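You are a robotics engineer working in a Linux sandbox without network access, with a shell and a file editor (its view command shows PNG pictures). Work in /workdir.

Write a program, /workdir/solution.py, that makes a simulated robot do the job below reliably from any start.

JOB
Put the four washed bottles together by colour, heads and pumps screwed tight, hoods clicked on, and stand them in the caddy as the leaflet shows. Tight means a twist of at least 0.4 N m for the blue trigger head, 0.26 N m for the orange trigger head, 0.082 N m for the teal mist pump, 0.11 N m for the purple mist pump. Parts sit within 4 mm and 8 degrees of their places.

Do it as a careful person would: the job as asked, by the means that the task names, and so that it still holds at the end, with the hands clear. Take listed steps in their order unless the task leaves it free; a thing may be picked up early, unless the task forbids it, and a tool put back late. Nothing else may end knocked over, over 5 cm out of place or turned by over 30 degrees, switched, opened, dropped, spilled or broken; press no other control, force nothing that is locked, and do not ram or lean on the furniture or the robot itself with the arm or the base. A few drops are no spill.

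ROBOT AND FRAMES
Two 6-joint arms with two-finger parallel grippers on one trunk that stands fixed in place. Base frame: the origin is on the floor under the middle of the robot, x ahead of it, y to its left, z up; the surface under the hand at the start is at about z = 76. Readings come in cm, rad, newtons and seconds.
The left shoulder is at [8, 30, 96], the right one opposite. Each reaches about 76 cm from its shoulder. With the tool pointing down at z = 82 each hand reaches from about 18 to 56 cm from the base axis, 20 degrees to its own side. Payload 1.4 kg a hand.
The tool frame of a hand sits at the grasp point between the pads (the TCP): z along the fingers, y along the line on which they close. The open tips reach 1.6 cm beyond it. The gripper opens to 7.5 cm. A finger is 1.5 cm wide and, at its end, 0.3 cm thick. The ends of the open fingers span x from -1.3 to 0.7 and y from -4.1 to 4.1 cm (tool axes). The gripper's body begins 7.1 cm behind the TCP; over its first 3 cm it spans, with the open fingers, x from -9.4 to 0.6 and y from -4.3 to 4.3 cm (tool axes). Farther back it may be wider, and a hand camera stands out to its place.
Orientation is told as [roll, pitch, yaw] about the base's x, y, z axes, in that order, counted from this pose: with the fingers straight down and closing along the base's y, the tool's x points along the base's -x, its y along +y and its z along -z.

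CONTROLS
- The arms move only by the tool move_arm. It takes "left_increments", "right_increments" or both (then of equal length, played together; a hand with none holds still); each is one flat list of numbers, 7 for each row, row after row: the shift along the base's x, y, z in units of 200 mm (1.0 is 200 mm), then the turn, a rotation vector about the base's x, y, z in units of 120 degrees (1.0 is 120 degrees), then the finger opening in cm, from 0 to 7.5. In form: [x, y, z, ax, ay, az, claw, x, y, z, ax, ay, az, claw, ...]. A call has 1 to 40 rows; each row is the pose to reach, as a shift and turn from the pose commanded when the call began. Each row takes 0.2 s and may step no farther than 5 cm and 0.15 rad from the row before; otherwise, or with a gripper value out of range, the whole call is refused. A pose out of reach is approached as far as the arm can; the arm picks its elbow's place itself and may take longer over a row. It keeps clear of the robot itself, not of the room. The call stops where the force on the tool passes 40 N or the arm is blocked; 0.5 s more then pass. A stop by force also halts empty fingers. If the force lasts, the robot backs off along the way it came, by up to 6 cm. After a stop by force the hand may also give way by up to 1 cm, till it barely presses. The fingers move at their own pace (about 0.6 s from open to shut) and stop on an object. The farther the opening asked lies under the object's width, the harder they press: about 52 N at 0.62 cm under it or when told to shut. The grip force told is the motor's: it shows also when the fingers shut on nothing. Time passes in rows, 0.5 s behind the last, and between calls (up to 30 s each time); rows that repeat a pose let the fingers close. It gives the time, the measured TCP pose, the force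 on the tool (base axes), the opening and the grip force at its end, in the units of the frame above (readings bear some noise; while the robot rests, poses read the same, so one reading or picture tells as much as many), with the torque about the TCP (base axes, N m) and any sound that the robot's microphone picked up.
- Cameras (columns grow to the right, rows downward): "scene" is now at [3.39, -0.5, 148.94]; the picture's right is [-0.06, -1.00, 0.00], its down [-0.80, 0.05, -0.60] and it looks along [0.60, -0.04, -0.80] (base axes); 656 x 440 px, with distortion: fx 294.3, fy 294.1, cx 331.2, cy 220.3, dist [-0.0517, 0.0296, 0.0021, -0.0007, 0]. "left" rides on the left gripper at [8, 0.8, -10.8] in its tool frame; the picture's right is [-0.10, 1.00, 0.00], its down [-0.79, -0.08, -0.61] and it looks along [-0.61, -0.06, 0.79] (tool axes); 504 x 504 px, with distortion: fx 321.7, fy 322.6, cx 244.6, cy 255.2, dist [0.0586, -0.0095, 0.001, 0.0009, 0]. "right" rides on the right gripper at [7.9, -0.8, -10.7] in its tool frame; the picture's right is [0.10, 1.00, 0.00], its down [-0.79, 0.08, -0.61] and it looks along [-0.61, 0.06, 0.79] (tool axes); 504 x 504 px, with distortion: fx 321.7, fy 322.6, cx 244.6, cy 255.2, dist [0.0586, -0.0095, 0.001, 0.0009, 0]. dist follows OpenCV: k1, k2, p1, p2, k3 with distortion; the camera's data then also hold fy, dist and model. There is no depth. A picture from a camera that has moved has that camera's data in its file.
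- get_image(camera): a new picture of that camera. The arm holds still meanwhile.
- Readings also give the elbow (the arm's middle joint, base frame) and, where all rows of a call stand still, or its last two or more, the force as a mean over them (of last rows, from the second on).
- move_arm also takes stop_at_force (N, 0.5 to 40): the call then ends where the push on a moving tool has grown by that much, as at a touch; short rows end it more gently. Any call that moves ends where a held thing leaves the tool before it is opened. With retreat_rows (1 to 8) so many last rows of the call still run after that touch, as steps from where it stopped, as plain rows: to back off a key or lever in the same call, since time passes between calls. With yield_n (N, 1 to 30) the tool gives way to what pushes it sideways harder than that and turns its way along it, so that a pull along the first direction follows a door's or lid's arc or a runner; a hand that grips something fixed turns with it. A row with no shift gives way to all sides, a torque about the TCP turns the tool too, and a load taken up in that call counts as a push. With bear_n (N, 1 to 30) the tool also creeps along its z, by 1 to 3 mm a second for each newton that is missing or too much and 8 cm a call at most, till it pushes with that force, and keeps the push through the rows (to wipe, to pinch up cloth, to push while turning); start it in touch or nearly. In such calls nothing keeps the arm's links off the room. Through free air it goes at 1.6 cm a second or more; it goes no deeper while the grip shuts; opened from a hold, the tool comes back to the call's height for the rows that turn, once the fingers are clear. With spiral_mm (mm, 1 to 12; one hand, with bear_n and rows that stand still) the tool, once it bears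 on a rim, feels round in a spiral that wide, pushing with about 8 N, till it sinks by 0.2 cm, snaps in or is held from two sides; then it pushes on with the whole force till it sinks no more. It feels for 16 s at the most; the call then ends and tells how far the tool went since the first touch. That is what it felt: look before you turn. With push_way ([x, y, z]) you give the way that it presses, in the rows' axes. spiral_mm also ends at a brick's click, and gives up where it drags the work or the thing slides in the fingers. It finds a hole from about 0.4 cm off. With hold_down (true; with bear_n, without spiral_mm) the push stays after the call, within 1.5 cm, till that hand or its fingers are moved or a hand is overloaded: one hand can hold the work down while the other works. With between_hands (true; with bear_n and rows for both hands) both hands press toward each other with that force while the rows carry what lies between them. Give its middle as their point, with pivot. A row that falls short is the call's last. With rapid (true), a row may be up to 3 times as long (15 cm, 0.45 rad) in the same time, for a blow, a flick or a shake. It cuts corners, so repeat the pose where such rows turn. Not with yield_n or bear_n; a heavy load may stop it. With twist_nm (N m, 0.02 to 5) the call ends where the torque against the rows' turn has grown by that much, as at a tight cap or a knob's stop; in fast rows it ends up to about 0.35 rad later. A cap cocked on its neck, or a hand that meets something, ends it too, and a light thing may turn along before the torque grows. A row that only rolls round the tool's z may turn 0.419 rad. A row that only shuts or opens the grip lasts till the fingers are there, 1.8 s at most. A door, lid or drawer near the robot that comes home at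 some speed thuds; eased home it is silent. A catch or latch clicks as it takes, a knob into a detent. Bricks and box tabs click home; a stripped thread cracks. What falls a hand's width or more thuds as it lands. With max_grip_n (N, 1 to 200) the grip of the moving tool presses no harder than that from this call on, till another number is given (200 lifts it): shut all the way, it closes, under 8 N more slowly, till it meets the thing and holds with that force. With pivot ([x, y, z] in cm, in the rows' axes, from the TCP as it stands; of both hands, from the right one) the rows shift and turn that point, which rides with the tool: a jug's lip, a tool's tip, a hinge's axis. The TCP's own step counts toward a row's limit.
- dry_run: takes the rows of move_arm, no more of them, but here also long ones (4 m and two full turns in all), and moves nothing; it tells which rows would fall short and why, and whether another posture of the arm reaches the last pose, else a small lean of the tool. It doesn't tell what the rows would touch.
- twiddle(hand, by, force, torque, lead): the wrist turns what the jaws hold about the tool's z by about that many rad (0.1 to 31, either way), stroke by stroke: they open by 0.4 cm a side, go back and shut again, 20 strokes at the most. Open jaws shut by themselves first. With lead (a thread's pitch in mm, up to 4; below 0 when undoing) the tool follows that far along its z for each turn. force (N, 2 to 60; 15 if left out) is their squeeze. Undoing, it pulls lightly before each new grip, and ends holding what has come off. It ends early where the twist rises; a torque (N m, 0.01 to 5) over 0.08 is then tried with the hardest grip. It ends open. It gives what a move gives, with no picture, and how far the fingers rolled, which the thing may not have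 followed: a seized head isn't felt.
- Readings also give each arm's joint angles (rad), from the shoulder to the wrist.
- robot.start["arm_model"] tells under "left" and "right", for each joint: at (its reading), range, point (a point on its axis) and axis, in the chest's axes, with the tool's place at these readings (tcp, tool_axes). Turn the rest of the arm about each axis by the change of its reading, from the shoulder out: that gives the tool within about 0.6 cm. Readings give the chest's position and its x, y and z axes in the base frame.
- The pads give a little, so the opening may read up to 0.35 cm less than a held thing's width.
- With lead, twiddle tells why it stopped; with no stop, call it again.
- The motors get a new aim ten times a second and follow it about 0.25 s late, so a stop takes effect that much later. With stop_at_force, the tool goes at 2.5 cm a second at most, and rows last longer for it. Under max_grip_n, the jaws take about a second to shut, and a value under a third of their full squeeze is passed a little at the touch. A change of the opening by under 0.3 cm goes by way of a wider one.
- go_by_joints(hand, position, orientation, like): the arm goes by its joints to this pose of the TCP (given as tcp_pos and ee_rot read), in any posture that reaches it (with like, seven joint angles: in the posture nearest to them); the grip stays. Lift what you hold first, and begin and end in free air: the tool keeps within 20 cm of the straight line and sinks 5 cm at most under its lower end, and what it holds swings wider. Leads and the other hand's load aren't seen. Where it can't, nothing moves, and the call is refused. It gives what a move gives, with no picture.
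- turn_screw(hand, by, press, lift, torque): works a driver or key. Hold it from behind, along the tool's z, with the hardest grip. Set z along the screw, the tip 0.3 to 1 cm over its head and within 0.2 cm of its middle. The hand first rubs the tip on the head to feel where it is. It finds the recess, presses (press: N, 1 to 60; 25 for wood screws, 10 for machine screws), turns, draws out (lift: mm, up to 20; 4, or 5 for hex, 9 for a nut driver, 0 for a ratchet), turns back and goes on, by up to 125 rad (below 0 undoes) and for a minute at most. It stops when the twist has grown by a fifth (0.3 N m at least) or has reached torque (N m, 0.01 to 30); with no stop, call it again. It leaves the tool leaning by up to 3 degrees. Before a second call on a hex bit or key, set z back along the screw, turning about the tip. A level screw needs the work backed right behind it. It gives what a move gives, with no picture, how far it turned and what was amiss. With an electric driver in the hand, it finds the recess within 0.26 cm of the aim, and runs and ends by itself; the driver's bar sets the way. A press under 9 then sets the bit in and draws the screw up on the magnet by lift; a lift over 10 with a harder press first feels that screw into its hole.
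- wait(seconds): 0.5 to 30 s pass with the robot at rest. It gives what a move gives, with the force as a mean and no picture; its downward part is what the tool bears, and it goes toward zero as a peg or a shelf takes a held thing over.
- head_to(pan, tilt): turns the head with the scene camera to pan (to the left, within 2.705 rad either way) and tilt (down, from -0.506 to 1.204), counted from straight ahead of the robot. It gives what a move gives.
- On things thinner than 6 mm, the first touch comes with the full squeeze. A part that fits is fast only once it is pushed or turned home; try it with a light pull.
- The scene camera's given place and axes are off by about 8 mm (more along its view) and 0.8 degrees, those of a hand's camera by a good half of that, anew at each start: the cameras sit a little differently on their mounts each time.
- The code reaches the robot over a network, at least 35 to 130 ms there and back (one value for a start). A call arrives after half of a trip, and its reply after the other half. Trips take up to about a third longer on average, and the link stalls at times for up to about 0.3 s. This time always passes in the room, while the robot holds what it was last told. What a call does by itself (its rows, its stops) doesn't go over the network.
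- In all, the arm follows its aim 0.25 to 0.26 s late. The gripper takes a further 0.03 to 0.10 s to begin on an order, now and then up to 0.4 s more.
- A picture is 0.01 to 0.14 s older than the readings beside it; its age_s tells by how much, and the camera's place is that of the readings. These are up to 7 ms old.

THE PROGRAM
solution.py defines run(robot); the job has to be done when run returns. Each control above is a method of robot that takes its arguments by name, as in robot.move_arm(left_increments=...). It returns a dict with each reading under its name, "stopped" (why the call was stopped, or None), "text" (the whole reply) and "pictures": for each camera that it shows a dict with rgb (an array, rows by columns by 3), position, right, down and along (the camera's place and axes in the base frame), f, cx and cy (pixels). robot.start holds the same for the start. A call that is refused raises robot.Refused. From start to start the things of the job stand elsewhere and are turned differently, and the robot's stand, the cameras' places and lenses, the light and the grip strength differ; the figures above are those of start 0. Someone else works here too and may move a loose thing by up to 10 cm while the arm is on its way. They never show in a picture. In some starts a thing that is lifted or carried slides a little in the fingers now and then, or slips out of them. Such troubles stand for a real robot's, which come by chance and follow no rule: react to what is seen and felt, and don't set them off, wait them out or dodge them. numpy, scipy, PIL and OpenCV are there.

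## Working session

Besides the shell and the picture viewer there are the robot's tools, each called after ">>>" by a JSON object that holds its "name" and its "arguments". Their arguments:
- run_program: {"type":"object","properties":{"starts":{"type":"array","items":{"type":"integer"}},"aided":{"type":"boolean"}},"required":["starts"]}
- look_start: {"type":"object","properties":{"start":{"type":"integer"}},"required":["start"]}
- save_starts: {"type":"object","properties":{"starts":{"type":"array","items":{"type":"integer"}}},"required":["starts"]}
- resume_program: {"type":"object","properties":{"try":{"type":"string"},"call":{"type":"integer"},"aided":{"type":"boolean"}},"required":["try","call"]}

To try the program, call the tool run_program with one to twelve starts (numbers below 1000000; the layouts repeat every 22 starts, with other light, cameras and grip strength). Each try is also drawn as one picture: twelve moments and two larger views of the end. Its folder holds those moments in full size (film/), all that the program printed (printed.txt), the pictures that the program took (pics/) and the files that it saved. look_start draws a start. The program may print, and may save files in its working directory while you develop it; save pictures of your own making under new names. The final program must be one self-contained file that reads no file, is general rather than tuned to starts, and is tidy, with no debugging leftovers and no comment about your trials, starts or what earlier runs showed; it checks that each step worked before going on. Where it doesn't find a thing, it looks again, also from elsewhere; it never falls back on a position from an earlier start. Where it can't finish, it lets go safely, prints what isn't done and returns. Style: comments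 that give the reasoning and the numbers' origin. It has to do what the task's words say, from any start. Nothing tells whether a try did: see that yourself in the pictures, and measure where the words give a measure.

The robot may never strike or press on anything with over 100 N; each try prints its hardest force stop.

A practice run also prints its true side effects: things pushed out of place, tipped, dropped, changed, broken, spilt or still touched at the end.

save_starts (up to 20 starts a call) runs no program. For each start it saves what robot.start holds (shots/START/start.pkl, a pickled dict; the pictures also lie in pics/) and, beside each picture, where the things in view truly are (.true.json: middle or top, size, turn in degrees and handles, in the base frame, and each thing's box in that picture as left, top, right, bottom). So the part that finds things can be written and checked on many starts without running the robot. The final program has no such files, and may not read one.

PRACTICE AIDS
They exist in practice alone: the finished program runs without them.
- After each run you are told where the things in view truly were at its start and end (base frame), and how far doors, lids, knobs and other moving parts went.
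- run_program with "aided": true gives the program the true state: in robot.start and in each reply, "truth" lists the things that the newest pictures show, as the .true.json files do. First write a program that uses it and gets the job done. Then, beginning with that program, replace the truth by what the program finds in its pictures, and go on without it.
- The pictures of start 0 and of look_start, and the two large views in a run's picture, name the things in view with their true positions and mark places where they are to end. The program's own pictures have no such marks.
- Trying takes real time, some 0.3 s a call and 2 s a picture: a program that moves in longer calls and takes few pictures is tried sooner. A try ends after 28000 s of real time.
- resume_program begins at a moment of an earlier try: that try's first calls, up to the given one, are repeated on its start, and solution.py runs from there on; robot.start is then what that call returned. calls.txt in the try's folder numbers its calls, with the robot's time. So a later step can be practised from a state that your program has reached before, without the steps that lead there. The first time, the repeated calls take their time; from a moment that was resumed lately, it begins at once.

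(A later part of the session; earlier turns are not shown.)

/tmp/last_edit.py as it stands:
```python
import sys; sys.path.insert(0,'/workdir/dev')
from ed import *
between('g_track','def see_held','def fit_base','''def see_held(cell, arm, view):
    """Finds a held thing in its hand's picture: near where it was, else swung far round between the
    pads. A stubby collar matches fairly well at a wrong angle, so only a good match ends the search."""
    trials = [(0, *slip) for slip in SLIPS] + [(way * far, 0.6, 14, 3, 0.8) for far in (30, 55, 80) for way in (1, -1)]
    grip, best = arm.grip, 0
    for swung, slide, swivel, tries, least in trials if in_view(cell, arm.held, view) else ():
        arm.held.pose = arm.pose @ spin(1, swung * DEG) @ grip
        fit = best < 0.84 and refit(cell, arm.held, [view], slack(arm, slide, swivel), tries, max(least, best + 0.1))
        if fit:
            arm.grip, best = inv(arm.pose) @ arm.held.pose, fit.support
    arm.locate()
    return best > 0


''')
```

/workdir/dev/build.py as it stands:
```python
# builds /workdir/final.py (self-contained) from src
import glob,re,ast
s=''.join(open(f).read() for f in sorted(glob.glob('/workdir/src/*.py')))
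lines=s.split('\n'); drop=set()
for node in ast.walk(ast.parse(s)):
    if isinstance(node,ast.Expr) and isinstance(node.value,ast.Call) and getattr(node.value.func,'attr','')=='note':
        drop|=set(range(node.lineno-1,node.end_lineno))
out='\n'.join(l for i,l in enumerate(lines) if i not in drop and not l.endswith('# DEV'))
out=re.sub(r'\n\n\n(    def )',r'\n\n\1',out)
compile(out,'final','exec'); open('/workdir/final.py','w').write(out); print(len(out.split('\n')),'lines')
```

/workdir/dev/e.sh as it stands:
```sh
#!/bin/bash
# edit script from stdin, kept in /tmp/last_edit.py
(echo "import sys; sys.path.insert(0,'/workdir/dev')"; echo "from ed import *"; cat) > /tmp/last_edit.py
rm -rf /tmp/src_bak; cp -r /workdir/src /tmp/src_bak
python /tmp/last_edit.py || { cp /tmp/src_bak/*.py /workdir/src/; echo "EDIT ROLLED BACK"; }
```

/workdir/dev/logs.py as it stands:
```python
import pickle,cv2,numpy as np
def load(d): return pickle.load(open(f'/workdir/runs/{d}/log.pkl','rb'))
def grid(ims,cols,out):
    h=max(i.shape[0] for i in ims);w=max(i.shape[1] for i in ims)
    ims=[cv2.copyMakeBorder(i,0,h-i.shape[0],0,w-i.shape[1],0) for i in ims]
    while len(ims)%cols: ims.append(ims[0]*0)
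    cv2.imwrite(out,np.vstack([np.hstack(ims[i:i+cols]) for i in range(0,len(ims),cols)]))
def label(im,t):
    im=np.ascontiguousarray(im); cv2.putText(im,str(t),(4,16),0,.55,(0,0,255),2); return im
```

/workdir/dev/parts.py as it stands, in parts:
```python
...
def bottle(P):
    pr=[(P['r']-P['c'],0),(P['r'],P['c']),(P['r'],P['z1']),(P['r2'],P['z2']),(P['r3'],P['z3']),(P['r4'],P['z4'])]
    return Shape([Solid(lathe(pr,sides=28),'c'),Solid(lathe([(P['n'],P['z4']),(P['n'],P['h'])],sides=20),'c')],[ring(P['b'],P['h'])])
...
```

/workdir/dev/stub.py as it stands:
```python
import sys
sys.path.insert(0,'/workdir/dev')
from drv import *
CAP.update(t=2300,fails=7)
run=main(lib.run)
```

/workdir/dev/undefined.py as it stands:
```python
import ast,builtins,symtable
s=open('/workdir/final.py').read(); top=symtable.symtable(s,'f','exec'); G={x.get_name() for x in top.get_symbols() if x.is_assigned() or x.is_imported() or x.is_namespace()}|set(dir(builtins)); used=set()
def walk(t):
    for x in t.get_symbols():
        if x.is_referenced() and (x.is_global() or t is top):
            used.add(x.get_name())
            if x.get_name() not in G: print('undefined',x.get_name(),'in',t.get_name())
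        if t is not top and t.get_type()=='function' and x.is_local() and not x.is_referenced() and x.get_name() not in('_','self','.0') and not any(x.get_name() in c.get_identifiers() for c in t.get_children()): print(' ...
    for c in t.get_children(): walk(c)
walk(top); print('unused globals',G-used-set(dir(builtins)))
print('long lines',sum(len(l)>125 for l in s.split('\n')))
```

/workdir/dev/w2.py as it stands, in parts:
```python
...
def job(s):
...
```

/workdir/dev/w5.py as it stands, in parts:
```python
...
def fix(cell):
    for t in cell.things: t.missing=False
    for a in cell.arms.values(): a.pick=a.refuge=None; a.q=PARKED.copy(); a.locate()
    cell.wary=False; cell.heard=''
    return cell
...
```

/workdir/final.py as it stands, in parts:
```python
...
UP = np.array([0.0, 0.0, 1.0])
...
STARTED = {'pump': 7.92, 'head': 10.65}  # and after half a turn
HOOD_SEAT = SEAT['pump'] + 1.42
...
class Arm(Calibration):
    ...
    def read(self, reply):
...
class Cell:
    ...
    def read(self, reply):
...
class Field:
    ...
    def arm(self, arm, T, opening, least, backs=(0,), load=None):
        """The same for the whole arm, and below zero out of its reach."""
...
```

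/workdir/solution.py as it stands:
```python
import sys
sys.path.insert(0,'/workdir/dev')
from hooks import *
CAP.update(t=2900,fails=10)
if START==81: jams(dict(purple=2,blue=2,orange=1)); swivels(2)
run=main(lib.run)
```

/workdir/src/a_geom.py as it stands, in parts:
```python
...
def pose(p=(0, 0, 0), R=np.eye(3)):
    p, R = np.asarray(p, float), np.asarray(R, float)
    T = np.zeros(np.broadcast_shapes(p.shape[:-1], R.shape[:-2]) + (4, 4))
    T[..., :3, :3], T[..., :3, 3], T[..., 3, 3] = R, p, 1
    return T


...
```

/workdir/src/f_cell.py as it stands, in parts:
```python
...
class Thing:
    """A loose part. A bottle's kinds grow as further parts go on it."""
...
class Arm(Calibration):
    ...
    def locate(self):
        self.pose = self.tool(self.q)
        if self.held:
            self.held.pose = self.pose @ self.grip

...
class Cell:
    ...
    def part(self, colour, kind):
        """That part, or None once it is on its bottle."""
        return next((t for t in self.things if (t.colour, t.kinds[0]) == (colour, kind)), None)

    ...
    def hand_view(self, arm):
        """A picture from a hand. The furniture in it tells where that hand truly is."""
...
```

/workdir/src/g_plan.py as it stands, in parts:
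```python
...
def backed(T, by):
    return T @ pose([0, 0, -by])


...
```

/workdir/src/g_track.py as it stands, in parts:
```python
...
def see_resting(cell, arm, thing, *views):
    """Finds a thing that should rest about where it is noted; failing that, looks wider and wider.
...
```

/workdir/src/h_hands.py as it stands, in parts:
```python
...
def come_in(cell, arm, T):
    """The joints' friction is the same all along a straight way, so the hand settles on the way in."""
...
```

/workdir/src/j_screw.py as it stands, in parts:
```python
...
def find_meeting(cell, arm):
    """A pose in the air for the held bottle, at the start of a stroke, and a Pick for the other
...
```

```bash
cd /workdir; cat src/c_models.py
```

```text
# ---------------------------------------------------------------------------------------------
# The robot's own shape, in the tool frame, as measured in pictures and by touch.
# ---------------------------------------------------------------------------------------------

FINGERTIP = 1.4  # how far the fingers reach beyond the TCP


def finger(side):
    """One finger with its inner face at y = 0. A section is z, then the spans in x and y. The first
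    three are as the cameras show it; by touch, its root is bulkier."""
    sections = [box(xs, np.multiply(ys, side), [z]) for z, xs, ys in (
        (FINGERTIP, (-0.60, 0.68), (-0.03, 0.22)), (-1.42, (-2.94, 0.80), (0.05, 0.63)),
        (-5.07, (-5.96, 0.82), (0.16, 2.13)), (-3.2, (-4.45, 0.75), (0.3, 1.3)),
        (-5.5, (-9.0, 0.75), (0.3, 2.3)), (-8.5, (-9.4, 0.75), (0.3, 2.4)))]
    shape = Shape([Solid(np.vstack(sections[0:2]), 'dark'), Solid(np.vstack(sections[1:3]), 'dark'),
                   Solid(np.vstack(sections[3:]))])
    shape.sharp[:] = False  # black on black: only the silhouette shows
    return shape


FINGERS = {side: finger(side) for side in (1, -1)}
PALM = Shape([Solid(box((-9.4, 0.85), (-4.3, 4.3), (-9.3, -5.5))),
              Solid(lathe([(3.0, -20), (3.0, -9)], WRIST[:2], 12))])
MOUNT = {hand: pose([7.96, 0.79 * s, -10.73]) @ spin(2, 0.0997 * s) @ spin(1, -0.6575) @ spin(2, np.pi / 2)
         for hand, s in SIDE.items()}
CAMERA_BODY = {hand: Shape([Solid(carry(MOUNT[hand], box((-1.4, 1.4), (-1.4, 1.4), (-1.7, 0.6)))),
                            Solid(box((-2, 7.5), (-1.2, 1.2), (-11.7, -10.3)))]) for hand in SIDE}


def fingers(T, opening):
    return [(shape, T @ pose([0, side * opening / 2, 0])) for side, shape in FINGERS.items()]


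# ---------------------------------------------------------------------------------------------
# The furniture of the job, in the kit frame: the origin lies on the floor under the caddy's
# middle. Mat, racks, leaflet and tray keep their places round the caddy. Sizes are measured
# from pictures, to about half a millimetre.
# ---------------------------------------------------------------------------------------------

BENCH_TOP, MAT_TOP, CADDY_FLOOR, CADDY_TOP = 76.0, 76.6, 77.4, 80.2
MAT_X, MAT_Y = (-17, 13), (-38, 38)
BENCH_X, BENCH_Y = (-20.5, 51), (-78, 62)
# The leaflet's order from left to right, with each hole's y and radius.
HOLES = {'blue': (10.2, 2.9), 'teal': (2.8, 2.0), 'purple': (-2.8, 1.7), 'orange': (-10.2, 2.65)}


def rack(xs, ys, top):
    legs = [Solid(box(xs, (y - 0.2, y + 0.2), (MAT_TOP, top - 0.4)), 'leg') for y in (ys[0] + 0.45, ys[1] - 0.45)]
    return Shape([Solid(plate(xs, ys, (top - 0.4, top), 0.4), 'grey')] + legs)


CADDY = Shape([Solid(plate((-4.12, 4.12), (-14, 14), (CADDY_TOP - 0.05, CADDY_TOP), 0.8), 'white'),
               Solid(box((-4.0, 4.0), (-13.7, 13.7), (MAT_TOP, CADDY_TOP - 0.05)))],
              [ring(radius, CADDY_TOP, (0, y), 32) for y, radius in HOLES.values()])
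PUMP_RACK = rack((-6.2, -1.8), (-30, -17), 84.4)
HEAD_RACK = rack((4.3, 8.7), (-36, -16), 86.6)
MAT = Shape([Solid(box(MAT_X, MAT_Y, (MAT_TOP - 0.05, MAT_TOP)), 'mat')])
LEAFLET = Shape([Solid(slab([(14.3, 76.7), (29.3, 102.7), (29.35, 102.65), (14.35, 76.65)], 21.1) - [0, 15, 0], 'white'),
                 Solid(slab([(14.5, 76), (29.3, 102), (33.7, 76)], 20.8) - [0, 15, 0])])
TRAY_POSE = pose([21.7, -54.3, 0]) @ spin(2, 3 * DEG)
TRAY_RIM = Shape([Solid(plate((-12.15, 12.15), (-16.7, 16.7), (77.92, 77.97), 2.3), 'tray')])
TRAY = Shape([Solid(box(xs, ys, (BENCH_TOP, top))) for xs, ys, top in (
    ((-12.1, -11.2), (-16.5, 16.5), 78), ((11.2, 12.1), (-16.5, 16.5), 78), ((-12, 12), (-16.7, -15.7), 78),
    ((-12, 12), (15.7, 16.7), 78), ((-12, 12), (-16.5, 16.5), 76.3))]
             + [Solid(box((10.5 * i, 11.6 * i), (15.0 * j, 16.1 * j), (BENCH_TOP, 78))) for i in (-1, 1) for j in (-1, 1)])
BENCH = Shape([Solid(box(BENCH_X, BENCH_Y, (BENCH_TOP - 0.05, BENCH_TOP)), 'bench')])
HOME = np.eye(4)
FURNITURE = [(shape, HOME) for shape in (CADDY, PUMP_RACK, HEAD_RACK, LEAFLET)]
LANDMARKS = FURNITURE + [(MAT, HOME), (BENCH, HOME), (TRAY_RIM, TRAY_POSE)]
# Sponge, basin, funnel, soap, beaker and brush as generous drums, then the wall and the side table.
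CLUTTER = [(Shape([Solid(lathe([(radius, BENCH_TOP), (radius, BENCH_TOP + height)], (x, y), 10))]), HOME)
           for x, y, radius, height in ((20.5, 53, 6.3, 3.5), (43, 47, 14, 11), (36, 11, 4.5, 10),
                                        (46, 21.5, 4.5, 17), (47, -56, 4.5, 11), (46, -69, 6, 5))]
CLUTTER += [(Shape([Solid(box(*spans))]), HOME) for spans in (((51, 70), (-99, 99), (70, 170)),
                                                              ((-20, 20), (62, 99), (70, 88)))]
FIXTURES = FURNITURE + CLUTTER + [(TRAY, TRAY_POSE)]


def ground(points, border=0.0):
    """Height of the mat or the bench under points."""
    x, y = points[..., 0], points[..., 1]
    on_mat = (x > MAT_X[0] - border) & (x < MAT_X[1] + border) & (abs(y) < MAT_Y[1] + border)
    return np.where(on_mat, MAT_TOP, BENCH_TOP)


def in_caddy(T):
    return CADDY.gap(HOME, T[None, :3, 3] + 0.5 * UP)[0] < 0


# ---------------------------------------------------------------------------------------------
# The parts. Each has its z along its axis, from a bottle's bottom or the lower rim of a collar
# or hood; a trigger head's nozzle points along its x.
# ---------------------------------------------------------------------------------------------

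# Profile as (radius, z), then the neck's radius and the height of its lip.
BODIES = {
    'blue': ([(2.3, 0), (2.82, 0.5), (2.82, 4.9), (2.73, 6.5), (2.19, 8.3), (1.43, 10.3)], 1.21, 11.75),
    'orange': ([(2.03, 0), (2.56, 0.5), (2.56, 4.9), (2.46, 6.5), (2.08, 8.3), (1.39, 10.25)], 1.21, 11.75),
    'teal': ([(1.53, 0), (1.91, 0.4), (1.91, 6.1), (1.76, 6.6), (1.3, 7.1), (0.8, 7.5)], 0.74, 8.85),
    'purple': ([(1.23, 0), (1.62, 0.4), (1.62, 6.05), (1.56, 6.6), (1.23, 7.1), (0.8, 7.5)], 0.74, 8.85)}
CLOSURE = {'teal': 'pump', 'purple': 'pump', 'blue': 'head', 'orange': 'head'}
TUBE = {'pump': 6.8, 'head': 9.1}
SEAT = {'pump': 7.72, 'head': 10.25}  # a tight collar's lower rim above the bottle's bottom
LOOSE = {'pump': 8.1, 'head': 10.9}  # the same before the thread takes
STARTED = {'pump': 7.92, 'head': 10.65}  # and after half a turn
HOOD_SEAT = SEAT['pump'] + 1.42
# Handles run along a part's axis; only a nozzle runs along the z of this frame.
NOZZLE = pose(4.68 * UP) @ spin(1, np.pi / 2) @ spin(2, np.pi / 2)
MAKESHIFT = ('tube', 'nozzle')  # handles that are good for getting a part out, but not for fitting it


def pieces(kind, colour):
    """A part's solids as (points, paint), and its handles as (what, lowest z, highest z, width)."""
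    if kind == 'body':
        profile, neck, lip = BODIES[colour]
        return ([(lathe(profile), colour), (lathe([(neck, profile[-1][1]), (neck, lip)]), colour)],
                [('body', 0.6, 6.3, 2 * profile[1][0]), ('neck', profile[-1][1] + 0.1, lip, 2 * neck)])
    if kind == 'hood':
        return [(lathe([(1.09, 0), (1.09, 2.33)]), colour)], [('hood', 0, 2.33, 2.18)]
    if kind == 'pump':
        return ([(lathe([(1.17, 0), (1.17, 1.32), (1.05, 1.44)]), colour),
                 (lathe([(0.9, 1.44), (0.9, 1.76), (0.57, 1.93)]), 'white'),
                 (lathe([(0.57, 1.93), (0.57, 3.2)], sides=12), 'white'),
                 (lathe([(0.15, -TUBE[kind]), (0.15, 0)], sides=8), 'tube')],
                [('collar', 0, 1.35, 2.34)])
    shroud = [(-3.26, 3.75), (-3.23, 4.21), (-1.21, 5.16), (3.55, 5.16), (3.55, 4.12), (0.5, 3.56), (-1.5, 3.5)]
    knee = [(2.99, 2.1), (2.45, 2.0)]
    return ([(lathe([(1.66, 0), (1.66, 1.57), (1.51, 1.72)]), colour),
             (lathe([(1.06, 1.72), (0.95, 3.12)], sides=14), 'white'), (slab(shroud, 0.88), 'white'),
             (box((3.55, 4.5), (-0.61, 0.61), (4.22, 5.14)), colour),
             (slab([(2.21, 3.8), (3.1, 3.8)] + knee, 0.5), colour),
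             (slab(knee + [(3.06, 0.99), (4.05, 0.23), (4.27, 0.45)], 0.5), colour),
             (lathe([(0.2, -TUBE[kind]), (0.2, 0)], sides=8), 'tube')],
            [('collar', 0, 1.6, 3.32), ('shroud', 3.6, 5.16, 1.76), ('tube', -TUBE[kind], -0.5, 0.4),
             ('nozzle', 3.4, 4.5, 1.0)])


@lru_cache(None)
def model(colour, kinds, tight):
    """The shape of one part, or of a bottle with further parts on it, with its handles."""
    solids, handles, marks = [], [], []
    for k, kind in enumerate(kinds):
        z = (SEAT if tight else STARTED).get(kind, HOOD_SEAT) if k else 0
        own, grips = pieces(kind, colour)
        hidden = (('tube',) if k else ()) + (('white',) if 'hood' in kinds else ())
        solids += [Solid(points + z * UP, paint) for points, paint in own if paint not in hidden]
        handles += [(what, low + z, high + z, width) for what, low, high, width in grips
                    if len(kinds) == 1 or what in ('body', 'collar', 'shroud')]
    if kinds == ('body',):
        marks = [ring(BODIES[colour][1] - 0.06, BODIES[colour][2])]
    shape = Shape(solids, marks)
    shape.handles, shape.round = handles, 'head' not in kinds
    return shape
```

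```bash
cd /workdir; grep -n "FAILED" runs/0{27,29,30,32}*/log.txt | grep -v "start81\|start63\|start66\|start60" | sed -E 's/runs.//; s/.log.txt//; s/ +FAILED//' | cut -c1-110; sed -n 1,200p src/g_plan.py
```

```text
027_start45:55: the teal body is not where it was
027_start45:264: the teal hood lies otherwise than it seemed
027_start45:745: the blue head is not where it was
027_start45:757: neither a grasp nor a push frees the blue head
027_start45:763: neither a grasp nor a push frees the blue head
027_start46:957: the orange head is not where it was
027_start47:327: the tube of the purple pump missed the neck
027_start47:893: neither a grasp nor a push frees the orange head
027_start48:908: the orange head is not where it was
027_start48:1196: the orange bottle is not where it was
027_start49:1095: the left arm cannot go straight there
027_start49:1458: the orange bottle is not where it was
027_start51:398: the left hand does not see the purple bottle
027_start51:413: the left hand does not see the purple bottle
029_start53:979: the orange head is not where it was
029_start54:626: the left arm cannot go straight there
029_start54:1095: the orange head is not where it was
029_start58:337: the purple body is not where it was
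029_start58:1454: the orange bottle does not stand right in the caddy
029_start58:1527: the orange bottle does not stand right in the caddy
029_start58:1603: the orange bottle does not stand right in the caddy
029_start58:1672: the orange bottle does not stand right in the caddy
029_start58:1745: the orange bottle does not stand right in the caddy
029_start58:1815: the orange bottle is not where it was
029_start59:967: the orange head does not show in the fingers
029_start59:992: the orange head does not show in the fingers
029_start59:1022: the orange head is not where it was
030_start61:454: the blue head lies otherwise than it seemed
030_start62:682: the blue body is not where it was
030_start62:1134: the left arm stopped on its way: out of reach
030_start64:920: the blue bottle does not go into its hole
030_start65:562: the blue body lies otherwise than it seemed
032_start76:1127: the orange head is not where it was
032_start76:1197: the orange head does not show in the fingers
032_start76:1234: the right arm cannot go straight there
032_start88:354: the purple body is not where it was
032_start88:577: the purple hood does not go over its pump
032_start88:597: the purple hood does not go over its pump
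032_start88:1340: the right hand met something: out of reach


# ---------------------------------------------------------------------------------------------
# Room for an arm, and ways through it
# ---------------------------------------------------------------------------------------------

@lru_cache(None)
def probes(hand):
    """Points over a hand, the way each moves as the fingers open, and the margin each keeps.
    They lie closest at the fingertips; the margin grows with their spacing."""
    groups = [(PALM.skin(1.5), 0), (CAMERA_BODY[hand].skin(1.2), 0)]
    for side, shape in FINGERS.items():
        groups += [(solid.skin(spacing), side) for solid, spacing in zip(shape.solids, (0.4, 0.8, 1.2))]
    points = np.vstack([p for p, _ in groups])
    sides = np.concatenate([np.full(len(p), side) for p, side in groups])
    return points, np.outer(sides, [0, 0.5, 0]), np.clip(-0.07 * (points[:, 2] + 1), 0, 0.7)


def hand_points(hand, T, opening):
    points, slide, margin = probes(hand)
    return carry(T, points + np.multiply.outer(opening, slide)), margin


def gaps(points, obstacles, reach, floor=True):
    flat = points.reshape(-1, 3)
    found = np.minimum(flat[:, 2] - ground(flat, 0.2), reach) if floor else np.full(len(flat), float(reach))
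    low, high = flat.min(0) - reach, flat.max(0) + reach
    for shape, T in obstacles:
        corners = carry(T, shape.corners)
        if (corners.max(0) > low).all() and (corners.min(0) < high).all():
            found = np.minimum(found, shape.gap(T, flat, reach))
    return found.reshape(points.shape[:-1])


def limb_clearance(arm, q, opening, obstacles):
    """Balls stand for the wrist, the motor beside it and the forearm."""
    joints = arm.body(q)[0]
    wrist, bend, elbow, way = joints[:, 3], joints[:, 2], joints[:, 1], arm.motor_way(joints)
    balls = [wrist + k * way for k in (0, 4, 6.5)] + [(wrist + bend) / 2 + 4 * way]
    balls += [bend + k * (elbow - bend) for k in (0, 0.2, 0.4, 0.6)]
    return np.minimum(gaps(np.stack(balls, 1), obstacles, 6.3).min(-1) - 4.3, off_trunk(arm, q, opening))


def clearance(arm, q, opening, obstacles, load=None):
    """The least distance, up to 2 cm, of the arm from obstacles and bench in each of the postures q.
    load is a held shape with its pose in the tool frame."""
    T = arm.tool(q)
    points, margin = hand_points(arm.hand, T, opening)
    least = np.minimum((gaps(points, obstacles, 2.7) - margin).min(-1), limb_clearance(arm, q, opening, obstacles))
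    if load:
        least = np.minimum(least, gaps(carry(T @ load[1], load[0].skin(0.7)), obstacles, 2).min(-1))
    return least


def extremes(T, opening):
    """The outermost corners of fingers and camera: enough for quick tests of many tool poses."""
    corners = np.array([[-0.6, 0.2, 1.4], [0.7, 0.2, 1.4], [-9.2, 2.4, -5.4], [0.9, 2.4, -5.4]])
    corners = corners + np.multiply.outer(opening, [[0, 0.5, 0]])
    corners[..., 2:, 1] = np.maximum(corners[..., 2:, 1], 4.4)  # the palm
    camera = [[x, y, z] for x, z in ((10.1, -11.2), (8.7, -9.3), (7.9, -12.9)) for y in (-2, 2)]
    camera = np.broadcast_to(camera, corners.shape[:-2] + (6, 3))
    return carry(T, np.concatenate([corners, corners * [1, -1, 1], camera], -2))


def above_bench(T, opening):
    points = extremes(T, opening)
    return (points[..., 2] - ground(points)).min(-1)


def off_trunk(arm, q, opening):
    """The robot keeps off itself by its own readings, so this test does without the calibration."""
    return gaps(extremes(forward(arm.hand, q), opening), [(TRUNK, HOME)], 2, False).min(-1)


def densely(waypoints):
    """A path through postures in steps of about a centimetre at the hand."""
    return np.vstack([np.linspace(a, b, int(norm((b - a) * [45, 45, 35, 25, 18, 10])) + 2)
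                      for a, b in zip(waypoints, waypoints[1:])])


def find_path(arm, start, goal, opening, obstacles, load, margin, ceiling):
    """A way between two postures that keeps a margin from obstacles: straight if it can be, else
    lifted by as little as will do, else by way of a random posture. Near its ends it may be as tight
    as they are; away from them the hand stays more than ceiling above the bench."""
    def clear(waypoints):
        path = densely(waypoints)
        count, T = np.arange(len(path)), arm.tool(path)
        height, aside = above_bench(T, opening), norm(T[:, None, :2, 3] - T[[0, -1], :2, 3], axis=2)
        if (height < np.minimum(ceiling, (height[[0, -1]] + 1.2 * aside).min(1) - 2)).any():
            return None
        need = np.minimum(margin, np.minimum(ends[0] + 0.06 * margin * count, ends[1] + 0.06 * margin * count[::-1]) - 0.15)
        for part in (count[3:-1:6], count[1:-1]):
            if len(part) and (clearance(arm, path[part], opening, obstacles, load) < need[part]).any():
                return None
        return path

    def raised(q, height):
        for back in np.linspace(0, 1, 6):  # the higher it goes, the less far the arm reaches
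            T = arm.tool(q)
            inward = unit((arm.body(q)[0][0] - T[:3, 3]) * [1, 1, 0])
            lifted = arm.posture(shifted(T, height * (UP + back * inward)))
            if leeway(lifted) > 0.05:
                return lifted
        return q + [0, -0.02 * height, 0, 0, 0, 0]

    def choices():
        yield [start, goal]
        for height in (3, 6, 10, 15, 20):
            first, last, middle = (raised(q, height) for q in (start, goal, (start + goal) / 2))
            yield from ([start, middle, goal], [start, first, goal], [start, last, goal],
                        [start, first, last, goal], [start, first, raised((first + last) / 2, 5), last, goal])
        for k in range(150):
            first, last = raised(start, RNG.uniform(0, 14)), raised(goal, RNG.uniform(0, 14))
            middle = first + RNG.uniform(0.2, 0.8) * (last - first) + RNG.normal(0, 0.15 + k / 400, 6)
            if leeway(middle) > 0.05:
                yield [start, first, middle, last, goal] if k % 3 else [start, middle, goal]

    ends = clearance(arm, np.array([start, goal]), opening, obstacles, load).clip(0)
    return next((path for path in map(clear, choices()) if path is not None), None)


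TALLEST = 16.5  # a finished bottle or a head in the rack stands no higher above the bench


def surroundings(cell, arm):
    return FIXTURES + cell.loose(arm.held) + cell.other(arm).shapes()


def peril(points):
    """The cost, in cm, of holding a thing at points. Should it slip, it bounces the farther the
    higher it falls from, and beyond the bench's front edge it is lost."""
    height = points[..., 2] - BENCH_TOP
    return np.maximum(BENCH_X[0] + 8 + 0.6 * height - points[..., 0], 0) + 0.2 * height


def berth(cell, arm):
    """The posture in which an arm waits. With a load, that is low over the bench beside the mat."""
    if arm.parked or not arm.held:
        return arm.q if arm.parked else PARKED
    # The same samples each time, so that plans and the later move agree.
    x, y, z, around, tilt, roll = np.random.default_rng(0).uniform([-9, 47, 79, 0, 0, 0], [3, 54, 98, 6.3, 1.2, 6.3], (6000, 6)).T
    T = pose(np.c_[x, SIDE[arm.hand] * y, z]) @ spin(2, around) @ spin(1, tilt) @ spin(2, roll) @ TOOL_DOWN
    q, load = arm.posture(T), carry(T @ arm.grip, arm.held.shape.corners[::3])
    order = np.argsort(peril(load.mean(1)) + norm(q - arm.q, axis=1))
    order = order[((leeway(q) > 0.15) & (load[..., 2].min(1) > BENCH_TOP + 3))[order]][:100]
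    return next((q[i] for i in order if clearance(arm, q[i, None], arm.opening, cell.scenery(), arm.load)[0] > 1.7), PARKED)


def standing_by(cell, arm, *without):
    """What stands round an arm once the other one is parked."""
    return cell.scenery(*without) + cell.other(arm).shapes(berth(cell, cell.other(arm)))


def travel(cell, arm, goal):
    """While something is lost it may stand anywhere, so the hand then goes over the top if it can."""
    if arm.refuge is not None and norm((arm.refuge - arm.pose)[:3, 3]) > 1.5:
        retreat(cell, arm)
    around = arm.opening, surroundings(cell, arm), arm.load
    for margin, ceiling in [(1.2, TALLEST)] * cell.wary + [(1.2, 0), (0.4, 0)]:
        path = find_path(arm, arm.q, goal, *around, margin, ceiling)
        if path is not None:
            break
    else:
        if clearance(arm, arm.q[None], *around)[0] < 0:  # the next try starts from a little farther out
            cell.line(arm, shifted(backed(arm.pose, 1.5), UP), partly=True, stop_at_force=10)
        raise Blocked(f'no clear way for the {arm.hand} arm')
    arm.refuge = None
    stopped = cell.follow(arm, path, 0.4 if margin < 1 else 0.7 if arm.held else 1)
    if stopped:
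        raise Blocked(f'the {arm.hand} arm stopped on its way: {stopped}')


def retreat(cell, arm):
    """Takes a hand back from among things, letting go of whatever it has not properly taken."""
    if arm.pick and not arm.held and not arm.snagged:
        cell.jaws(arm, max(arm.pick.opening, arm.opening))
        arm.pick = None
    refuge, arm.refuge = arm.refuge, None
    if refuge is not None:
        cell.line(arm, refuge, partly=True, stop_at_force=25)


def park(cell, *arms):
    for arm in arms:
        if not arm.parked:
            travel(cell, arm, berth(cell, arm))
            arm.parked = True


# ---------------------------------------------------------------------------------------------
# Choosing a grasp that works both where a thing is and where it is to go
# ---------------------------------------------------------------------------------------------

BACK = 4.5  # the straight part of an approach or retreat


class Grasps:
    """Random grasps round the axis of a shape at pose T: tool (the tool's pose in the shape's
    frame), the width between the pads, the opening to come in with, and a merit. They keep off
    the bench there and at some pose of the goal. A grasp's lean is the angle between the fingers
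```

```bash
cd /workdir; rm -rf src_bak6; cp -r src src_bak6; bash dev/e.sh <<'EOF'
sub('f_cell','self.pushes = self.searches = self.jams = 0','self.pushes = self.searches = self.losses = self.jams = 0')
sub('f_cell','''    @property
    def base(self):''','''    def join(self, bottle, part):
        bottle.kinds += part.kinds
        self.things.remove(part)

    def take_apart(self, bottle):
        """Counts the last part that went on a bottle as a thing of its own again, and returns it."""
        part, bottle.kinds = Thing(bottle.colour, bottle.kinds[-1]), bottle.kinds[:-1]
        part.pose = None if bottle.pose is None else bottle.pose @ pose(STARTED.get(part.kinds[0], HOOD_SEAT) * UP)
        part.missing, bottle.losses = bottle.missing, 0
        self.things.append(part)
        return part

    @property
    def base(self):''')
sub('j_screw','''    if supports[0] < max(supports[1], 0.7):''','''    if supports[0] < max(supports[1], 0.8):  # a bottle that hangs matches under 90 to 100 % of its outline''')
sub('j_screw','''    bottle.kinds += (kind,)
    cell.things.remove(closure)
''','''    cell.join(bottle, closure)
''')
sub('j_screw','''    arm, closure = pick.arm, Thing(bottle.colour, bottle.kinds[1])
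    cell.things.append(closure)
    bottle.kinds, bottle.stationed, closure.missing = bottle.kinds[:1], True, False
''','''    arm, closure, bottle.stationed = pick.arm, cell.take_apart(bottle), True
''')
sub('k_job','''    bottle.kinds += ('hood',)
    cell.things.remove(hood)
''','''    cell.join(bottle, hood)
''')
sub('k_job','''    come_in(cell, arm, backed(bottle.pose @ tool, 0.7))
''','''    hood = cell.take_apart(bottle)  # should it have fallen off, the pump itself would be pressed
    see_resting(cell, arm, hood, cell.hand_view(arm))
    cell.join(bottle, hood)
    come_in(cell, arm, backed(bottle.pose @ tool, 0.7))
''')
sub('h_hands','''    arm.held, arm.grip, arm.refuge = thing, pose(''','''    thing.losses = 0
    arm.held, arm.grip, arm.refuge = thing, pose(''')
sub('g_track','''    for thing in lost:
        thing.pose = None
    cell.wary = True''','''    for thing in lost[:]:
        thing.pose, thing.losses = None, thing.losses + 1
        # A bottle whose thread has only just taken may have come apart, if it keeps eluding the eye.
        if len(thing.kinds) == 2 and not thing.tight and (thing.searches or thing.losses > 2):
            lost.append(cell.take_apart(thing))
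    cell.wary = True''')
EOF
python dev/undefined.py | tail -15; cat dev/drv.py | head -120
```

```text
unused local side probes
unused local elbow limb_clearance
unused local handles __init__
unused local opening room
unused local width room
unused local name genexpr
unused local grow in_the_way
unused local count first_guesses
unused local colour find_missing
unused local planned draw_out
unused local k __init__
unused local start way_out
unused local what work
unused globals {'finger', 'run'}
long lines 12
# development driver: logging, overlays, checkpoints
import lib
from lib import *
import traceback,contextlib
LOG=None
CAP=dict(t=1100,fails=7,steps=999,until=None)
class Stop(BaseException): pass
def P(*a):
    print(*a,file=LOG,flush=True)
class Logged:
    def __init__(s,robot,n=0): s.r=robot; s.start=robot.start; s.Refused=robot.Refused; s.n=n; s.truth={}; s.keep(robot.start); s.npic=0; s.t0=None
    def keep(s,r):
        for o in r.get('truth') or []: s.truth[o['name']]=o
    def __getattr__(s,name):
        f=getattr(s.r,name)
        def call(**k):
            r=f(**k); s.n+=1; s.keep(r)
            if r.get('t') is not None:
                if s.t0 is None: s.t0=r['t']
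                if r['t']-s.t0>CAP['t']: raise Stop('time cap')
            if name=='get_image': s.npic+=1; P(f' #{s.n} pic {k["camera"]}'); return r
            hs=[h for h in SIDE if h+'_increments' in k or k.get('hand')==h]
            o={a:b for a,b in k.items() if 'incr' not in a}
            ex=[l for l in r['text'].split('\n') if not l.startswith(('left_','right_','chest','head pan','t:','left joints','right joints'))]
            P(f" #{s.n} t{r.get('t')} {name if name!='move_arm' else ''}",*[f"{h[0]} n{len(k.get(h+'_increments',[]))//7} p{r[h+'_tcp_pos']} F{r[h+'_ft_force']} T{r[h+'_torque']} o{r[h+'_opening']}/{r[h+'_grip_force']}" for h in hs],o or '',ex or '', 'STOP '+r['stopped'] if r.get('stopped') else '')
            return r
        return call
NF=[0,0,0]
START=int(os.getcwd().split('start')[-1]) if 'start' in os.getcwd() else 0
def note(self,what,*args):
    if what=='failed':
        if not isinstance(args[0],Failed): P('BUG',traceback.format_exc()); print('BUG',traceback.format_exc()[-400:])
        what,args='text',('FAILED',args[0])
    if what=='text':
        P('  ',*args)
        if args[0]=='STEP':
            NF[1]+=1; P(f'   cpu {time.process_time():.0f}'); checkpoint(self,f's{NF[1]}',reply={k:v for k,v in self.reply.items() if k!='pictures'})
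            if NF[1]>CAP['steps'] or CAP['until'] and CAP['until'](self,args[1]): raise Stop('step cap')
        if args[0]=='FAILED':
            NF[2]+=1; checkpoint(self,f'f{NF[2]}',reply={k:v for k,v in self.reply.items() if k!='pictures'})
            if NF[2]>=CAP['fails']: raise Stop('failure cap')
        return
    if what=='pick': return P('   PICK',args[0],desc(args[1],args[0].pose),*args[2:])
    thing,views,fit=args
    NF[0]+=1; T=fit.move@thing.pose
    st=step_between(thing.pose,T,thing.middle); tr=''
    if self.robot.truth:
        try:
            o=self.robot.truth[NAMES[thing.kinds[0]](thing.colour)]; sh=model(thing.colour,thing.kinds[:1],False)
            tr=f"TRUE err{at(T,(sh.low+sh.high)/2)-at(inv(kit_true(START)),o['centre'])} tilt{o.get('tilt')}"
        except KeyError: pass
    P(f'  fit{NF[0]} {thing} n{fit.count} sup{fit.support:.2f} d{st[:3]} r{(st[3:]/DEG).round(1)} -> {T[:3,3]} ax{T[:3,2]}',tr)
    ims=[]
    for v in views[:4]:
        uv,d=v.project(thing.middle[None]); w=float(np.clip(v.f/d[0]*(np.ptp(thing.shape.corners[:,2])+4),60,400)); sc=400/w
        try: im=overlay(v,[(thing.shape,T)],sc,(uv[0,0]-w/2,uv[0,1]-w/2,w,w),px=4)
        except Exception: continue
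        if im.size: ims.append(label(im,f'{NF[0]} #{self.robot.n} {thing} {fit.support:.2f}'))
    os.makedirs('fits',exist_ok=True)
    try: grid(ims,len(ims),f'fits/{NF[0]:03d}.jpg')
    except Exception: pass
Cell.note=note
def checkpoint(cell,name,**extra):
    st={k:v for k,v in vars(cell).items() if k not in('robot','reply','views')}
    pickle.dump((cell.robot.n,st,extra),open(f'cp_{name}.pkl','wb')); P(f'CHECKPOINT {name} call {cell.robot.n}')
def restore(robot,run,name):
    n,st,extra=pickle.load(open(f'/workdir/runs/{run}/cp_{name}.pkl','rb'))
    robot.n=n; cell=Cell(robot); vars(cell).update(st); cell.read(robot.start if 'left_opening' in robot.start else extra['reply']); return cell,extra
def main(work):
    def run(robot):
        global LOG
        LOG=open('log.txt','w'); t=time.process_time()
        try: work(Logged(robot))
        except Stop as e: P('STOPPED',e); print('dev stop:',e)
        except Exception: P(traceback.format_exc()); print(traceback.format_exc()[-600:])
        import resource; P('cpu',time.process_time()-t,'MB',resource.getrusage(resource.RUSAGE_SELF).ru_maxrss//1024)
    return run
def from_truth(cell):
    tr=cell.robot.truth; c=tr['purple mist pump']['centre']; K=pose([round((c[0]+4-44.5)/5)*5+44.5,round((c[1]+27)/5)*5,0]); cell.K=K
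    for c in CLOSURE:
        for k in ('body',CLOSURE[c])+(('hood',) if CLOSURE[c]=='pump' else ()):
            t=Thing(c,k); o=tr[NAMES[k](c)]; cell.things.append(t)
            if o.get('tilt',9)<2: t.pose=upright_pose(o,k,K)
def tru(cell,*things):
    for c,k in things:
        o=cell.robot.truth[NAMES[k](c)]; P('   TRUE',c,k,at(inv(cell.K),o['centre']),'yaw',o['yaw'],'tilt',o['tilt'],o['foot_top_z'])
```

```bash
cd /workdir; free -m; df -h /workdir | tail -1; cp dev/stub.py solution.py; sed -i 's/t=2300,fails=7/t=3000,fails=12/' solution.py dev/stub.py; cat solution.py; python dev/build.py; python -c "
import ast;ast.parse(open('final.py').read())"
```

```text
               total        used        free      shared  buff/cache   available
Mem:            3984         327        3705          13         153        3657
Swap:              0           0           0
/dev/vda        252G  5.5G   76G   7% /
import sys
sys.path.insert(0,'/workdir/dev')
from drv import *
CAP.update(t=3000,fails=12)
run=main(lib.run)
3231 lines
```

```bash
cd /workdir; grep -h "^cpu" runs/0{27,29,30,32}*/log.txt | tr '\n' ';'
```

```text
cpu 185.371421505 MB 620;cpu 147.58460663600002 MB 537;cpu 156.32328674700003 MB 594;cpu 127.25480204 MB 710;cpu 156.971704834 MB 563;cpu 121.033800952 MB 335;cpu 134.145884096 MB 684;cpu 148.305543629 MB 629;cpu 137.688830683 MB 701;cpu 223.608249885 MB 799;cpu 119.67979556 MB 644;cpu 408.61207194900004 MB 427;cpu 154.785067088 MB 655;cpu 126.031989204 MB 687;cpu 382.05503808500004 MB 695;cpu 114.789843672 MB 480;cpu 112.55794229099999 MB 601;cpu 257.653800819 MB 384;cpu 210.335791709 MB 608;cpu 162.742820018 MB 600;cpu 122.189246373 MB 458;cpu 182.103354372 MB 450;cpu 135.07417465 MB 583;cpu 221.174867434 MB 458;
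```

```bash
cd /workdir; cat dev/w2.py; cat dev/w1.py; cat dev/lib.py | head -40
```

```text
from w5 import *
def sim_move(cell,th,goal):
    for k in range(4):
        t=time.time(); p,direct=find_route(cell,th,goal)
        if p is None: print('   FAIL',th,th.pose[:3,3],f'{time.time()-t:.1f}s'); return False
        if VERB or not direct or p.merit<8: print('  ',th,'' if direct else 'STOP',desc(p,th.pose),f'{time.time()-t:.1f}s')
        th.pose=p.goal
        if direct: return True
    print('   LOOP',th)
VERB='-v' in sys.argv
def job(s):
    cell=fix(cp(s)[0]); print('start',s)
    for c,k in CLOSURE.items():
        b,cl=cell.part(c,'body'),cell.part(c,k)
        T,m,stays=stations(cell,b)
        if not len(T): print('   no station',c); continue
        if VERB: print('  st',stays,len(T),m.max().round(1),T[:,:2,3].min(0),T[:,:2,3].max(0))
        if not stays and not sim_move(cell,b,Goal(turned(T,8),3,np.repeat(m,8))): b.pose=T[0]
        if not sim_move(cell,cl,Goal(turned(b.pose@pose([0,0,LOOSE[k]]),48),TUBE[k]+1.75,twisting=2)): cl.pose=b.pose@pose([0,0,LOOSE[k]])
        b.pose=cl.pose@pose([0,0,-LOOSE[k]]); b.kinds+=(k,); b.tight=True; cell.things.remove(cl)
        if k=='pump':
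            h=cell.part(c,'hood')
            sim_move(cell,h,Goal(turned(b.pose@pose([0,0,HOOD_SEAT])),2.5,twisting=4))
            b.kinds+=('hood',); cell.things.remove(h)
        G=pose([0,HOLES[c][0],CADDY_FLOOR])@spin(2,np.pi/2)
        sim_move(cell,b,Goal(turned(G) if b.round else G,4.1))
if __name__=='__main__':
    for s in sys.argv[1:]:
        if s[0]!='-': job(int(s))
from lib import *
def cp(s,name='surveyed',run=None):
    run=run or glob.glob(f'/workdir/runs/02[012]_start{s}')[0].split('/')[-1]
    n,st,extra=pickle.load(open(f'/workdir/runs/{run}/cp_{name}.pkl','rb'))
    cell=Cell(FakeRobot(s%22)); vars(cell).update(st)
    for t in cell.things:
        for k in ('stationed','clicked','inspected','pushes','jams','turned','searches'): vars(t).setdefault(k,False)
    for a in cell.arms.values():
        for k,v in (('snagged',False),('parked',False),('pick',None),('refuge',None)): vars(a).setdefault(k,v)
    cell.read({'text':'',**extra['reply']}); return cell,run
def agree(cell,view,thing,T):
    towards=at(inv(T),view.pose[:3,3])-thing.shape.centre
    points,white,_=(t[np.argmax(SIDES@towards)] for t in looks(thing.shape))
    points=carry(T,points[~white]); n=len(points)
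    points=points[view.shows(points,[(s,A,.3) for s,A in FURNITURE+cell.loose(thing)+[(TRAY,TRAY_POSE)]])]
    return len(points)/n,len(points),lookup(view.paint(thing.colour),view.project(points)[0]).mean() if len(points) else 0
if __name__=='__main__':
  R=[];att=[]
  for s in range(22):
    if s==15: continue
    cell,run=cp(s); views,_=load_survey(run)
    for t in cell.things:
        if t.pose[2,2]<.9: att.append(f"{s}:{t.colour[0]}{t.kinds[0][:2]} t{np.degrees(np.arccos(t.pose[2,2])):.0f} r{np.degrees(np.arctan2(t.pose[2,1],-t.pose[2,0])):.0f} p{t.pose[:3,3].round(1)}")
        for k,v in enumerate(views):
            sh,n,a=agree(cell,v,t,t.pose); u=RNG.uniform(0,7)
            if n>=8 and sh>.4:
                b=agree(cell,v,t,shifted(t.pose,3*np.array([np.cos(u),np.sin(u),0])))
                R.append((a,b[2],s,k,str(t),n,norm(v.pose[:3,3]-t.middle)))
  R.sort(); print(len(R)); [print(np.round(r[:2],2),*r[2:6],round(r[6])) for r in R[:14]]
  print(np.percentile([r[0] for r in R],[1,5,25,50]),np.percentile([r[1] for r in R],[25,50,75,90]))
  print('\n'.join(att))
# loads src/*.py into one namespace (as the final file will be)
import os
os.environ.setdefault('OPENBLAS_NUM_THREADS','1')
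import glob,pickle,time,sys
for _f in sorted(glob.glob('/workdir/src/*.py')): exec(compile(open(_f).read(),_f,'exec'),globals())
from logs import load,grid,label
np.set_printoptions(precision=2,suppress=True,linewidth=170)
def overlay(v,parts,sc=1,crop=None,blockers=(),col=(0,255,0),px=3,im=None,gain=True):
    if im is None:
        g=min(2.2,200/np.percentile(v.rgb,97)) if gain else 1
        im=cv2.resize(np.clip(v.rgb[...,::-1]*max(g,1),0,255).astype(np.uint8),None,fx=sc,fy=sc,interpolation=cv2.INTER_CUBIC)
    if parts:
        t=Trace(v,parts,np.zeros(3),list(blockers),px)
        for u in t.uv: cv2.circle(im,tuple(np.round(((u+.5)*sc-.5)*4).astype(int)),2 if sc<2 else 4,col,-1,cv2.LINE_AA,2)
    if crop is not None:
        x,y,w,h=[int(c*sc) for c in crop]; im=cv2.copyMakeBorder(im,2000,2000,2000,2000,0)[2000+y:2000+y+h,2000+x:2000+x+w].copy()
    return im
KITXY={}
for s in range(22):
    import json
    for c in ('scene','left','right'):
        for o in json.load(open(f'/workdir/shots/{s}/pics/000_{c}.true.json'))['things']:
            KITXY.setdefault(s,{})[o['name']]=o
TRUE=KITXY
def kit_true(s):
    c=TRUE[s%22]['purple mist pump']['centre']; return pose([round((c[0]+4-44.5)/5)*5+44.5,round((c[1]+27)/5)*5,0])
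def ortho(v,K,origin,du,dv,w,h,res=10):
    u,t=np.meshgrid(np.arange(int(w*res))/res,np.arange(int(h*res))/res)
    P=np.array(origin)+u[...,None]*np.array(du)+t[...,None]*np.array(dv)
    uv,_=v.project(carry(K,P.reshape(-1,3)))
    return cv2.remap(v.rgb,uv.reshape(u.shape+(2,)).astype(np.float32),None,cv2.INTER_CUBIC)
def toolpose(s,h): return pose(s[h+'_tcp_pos'],Rotation.from_euler('xyz',s[h+'_ee_rot']).as_matrix())@TOOL_DOWN
def thing_pose(o):
    return pose(o['centre'])@spin(2,o['yaw']*DEG)
def regviews(name,s,pick=lambda l:True):
    L=load(name); out,mounts=pickle.load(open(f'/workdir/runs/{name}/reg.pkl','rb')); K=kit_true(s); R=[]
    for i,l in enumerate(L):
        if i not in out or not pick(l): continue
        v=View(l['pic'],out[i][0]); v.i,v.log,v.tool,v.name=i,l,out[i][1],name
        if l['cam']!='scene':
```

```bash
cd /workdir/dev; cat > mem.py <<'EOF'
# which calls raise the peak memory
import w2,lib,resource,sys,tracemalloc
from w2 import *
peaks={}
def wrap(ns,name):
    f=getattr(ns,name) if isinstance(ns,type) else ns[name]
    def g(*a,**k):
        before=resource.getrusage(0).ru_maxrss
        r=f(*a,**k)
        after=resource.getrusage(0).ru_maxrss
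        if after>before+15000: print('   peak',name,before//1024,'->',after//1024,[getattr(x,'shape',None) if isinstance(x,np.ndarray) else type(x).__name__ for x in a])
        return r
    setattr(ns,name,g) if isinstance(ns,type) else ns.__setitem__(name,g)
import types
for n,f in list(vars(lib).items()):
    if isinstance(f,types.FunctionType) and '/src/' in f.__code__.co_filename: wrap(vars(lib),n)
for C in (Solid,Shape,Grasps,Arm,Calibration):
    for n,f in list(vars(C).items()):
        if isinstance(f,types.FunctionType): wrap(C,n)
print(resource.getrusage(0).ru_maxrss//1024)
job(4)
cell=fix(cp(4)[0]); arm=cell.arms['right']; b=cell.part('blue','body'); b.kinds+=('head',); arm.held=b; arm.grip=inv(pose(14.7*UP)@TOOL_DOWN); arm.opening=1.8; arm.locate()
lib.find_meeting(cell,arm)
print(resource.getrusage(0).ru_maxrss//1024)
EOF
timeout 550 python mem.py 2>&1 | tail -40
```

```text
84
start 4
   peak carry 98 -> 121 [(600, 4, 4), (1102, 3)]
   peak hand_points 98 -> 121 ['str', (600, 4, 4), 'float']
   peak clearance 98 -> 129 ['Arm', (600, 6), 'float', 'list']
   peak carry 129 -> 144 [(30000, 4, 4), (30000, 14, 3)]
   peak extremes 129 -> 144 [(30000, 4, 4), (30000,)]
   peak above_bench 129 -> 144 [(30000, 4, 4), (30000,)]
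   peak __init__ 129 -> 146 ['Grasps', 'Shape', (4, 4), 'int', 'Goal']
   peak carry 160 -> 208 [(90000, 4, 4), (90000, 14, 3)]
   peak extremes 160 -> 208 [(90000, 4, 4), (90000,)]
   peak above_bench 160 -> 208 [(90000, 4, 4), (90000,)]
   peak carry 208 -> 232 [(90000, 4, 4), (90000, 14, 3)]
   peak extremes 208 -> 232 [(90000, 4, 4), (90000,)]
   peak reachable 160 -> 232 ['Arm', (90000, 4, 4), (90000,), 'float']
   peak serving 160 -> 232 ['Arm', 'Grasps', (24, 4, 4), 'float']
   peak keep_serving 160 -> 232 ['Arm', 'Grasps', 'Goal', 'list']
   peak find_transfer 129 -> 232 ['Cell', 'Thing', 'float', 'Goal']
   teal pump  right collar m5.8 op+0.6 z1.7 | tilt52 az46 p[ -4.4 -20.4  86.2] lw0.79 -> tilt52 az71 p[-7.7 25.7 86.5] lw0.52 3.4s
   teal hood  right hood m7.9 op+2.2 z1.0 | tilt19 az171 p[-19.4 -12.4  78. ] lw0.63 -> tilt69 az86 p[-7.6 25.5 86.9] lw0.66 1.9s
   blue head  right shroud m6.5 op+2.2 z3.9 | tilt65 az1 p[  5.8 -20.   90.5] lw0.87 -> tilt65 az92 p[-13.3  30.6  91.4] lw0.54 2.2s
   orange head STOP right tube m15.0 op+0.6 z-3.4 | tilt44 az-11 p[ 22.5 -44.9  79.1] lw0.24 -> tilt44 az17 p[-11.7 -27.6  79.1] lw0.34 3.6s
   orange head  right collar m6.7 op+0.6 z0.6 | tilt16 az126 p[-11.5 -31.6  78.8] lw0.60 -> tilt88 az96 p[-13.8  31.7  88.1] lw0.65 3.6s
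   orange bottle  right shroud m5.6 op+2.2 z13.9 | tilt68 az15 p[-13.3  32.2  90.5] lw0.26 -> tilt68 az90 p[ 0.  -9.6 91.3] lw0.27 0.9s
   peak carry 279 -> 345 [(2604, 4, 4), (2604, 1102, 3)]
   peak hand_points 240 -> 345 ['str', (2604, 4, 4), (2604,)]
   peak find_meeting 240 -> 345 ['Cell', 'Arm']
345
```

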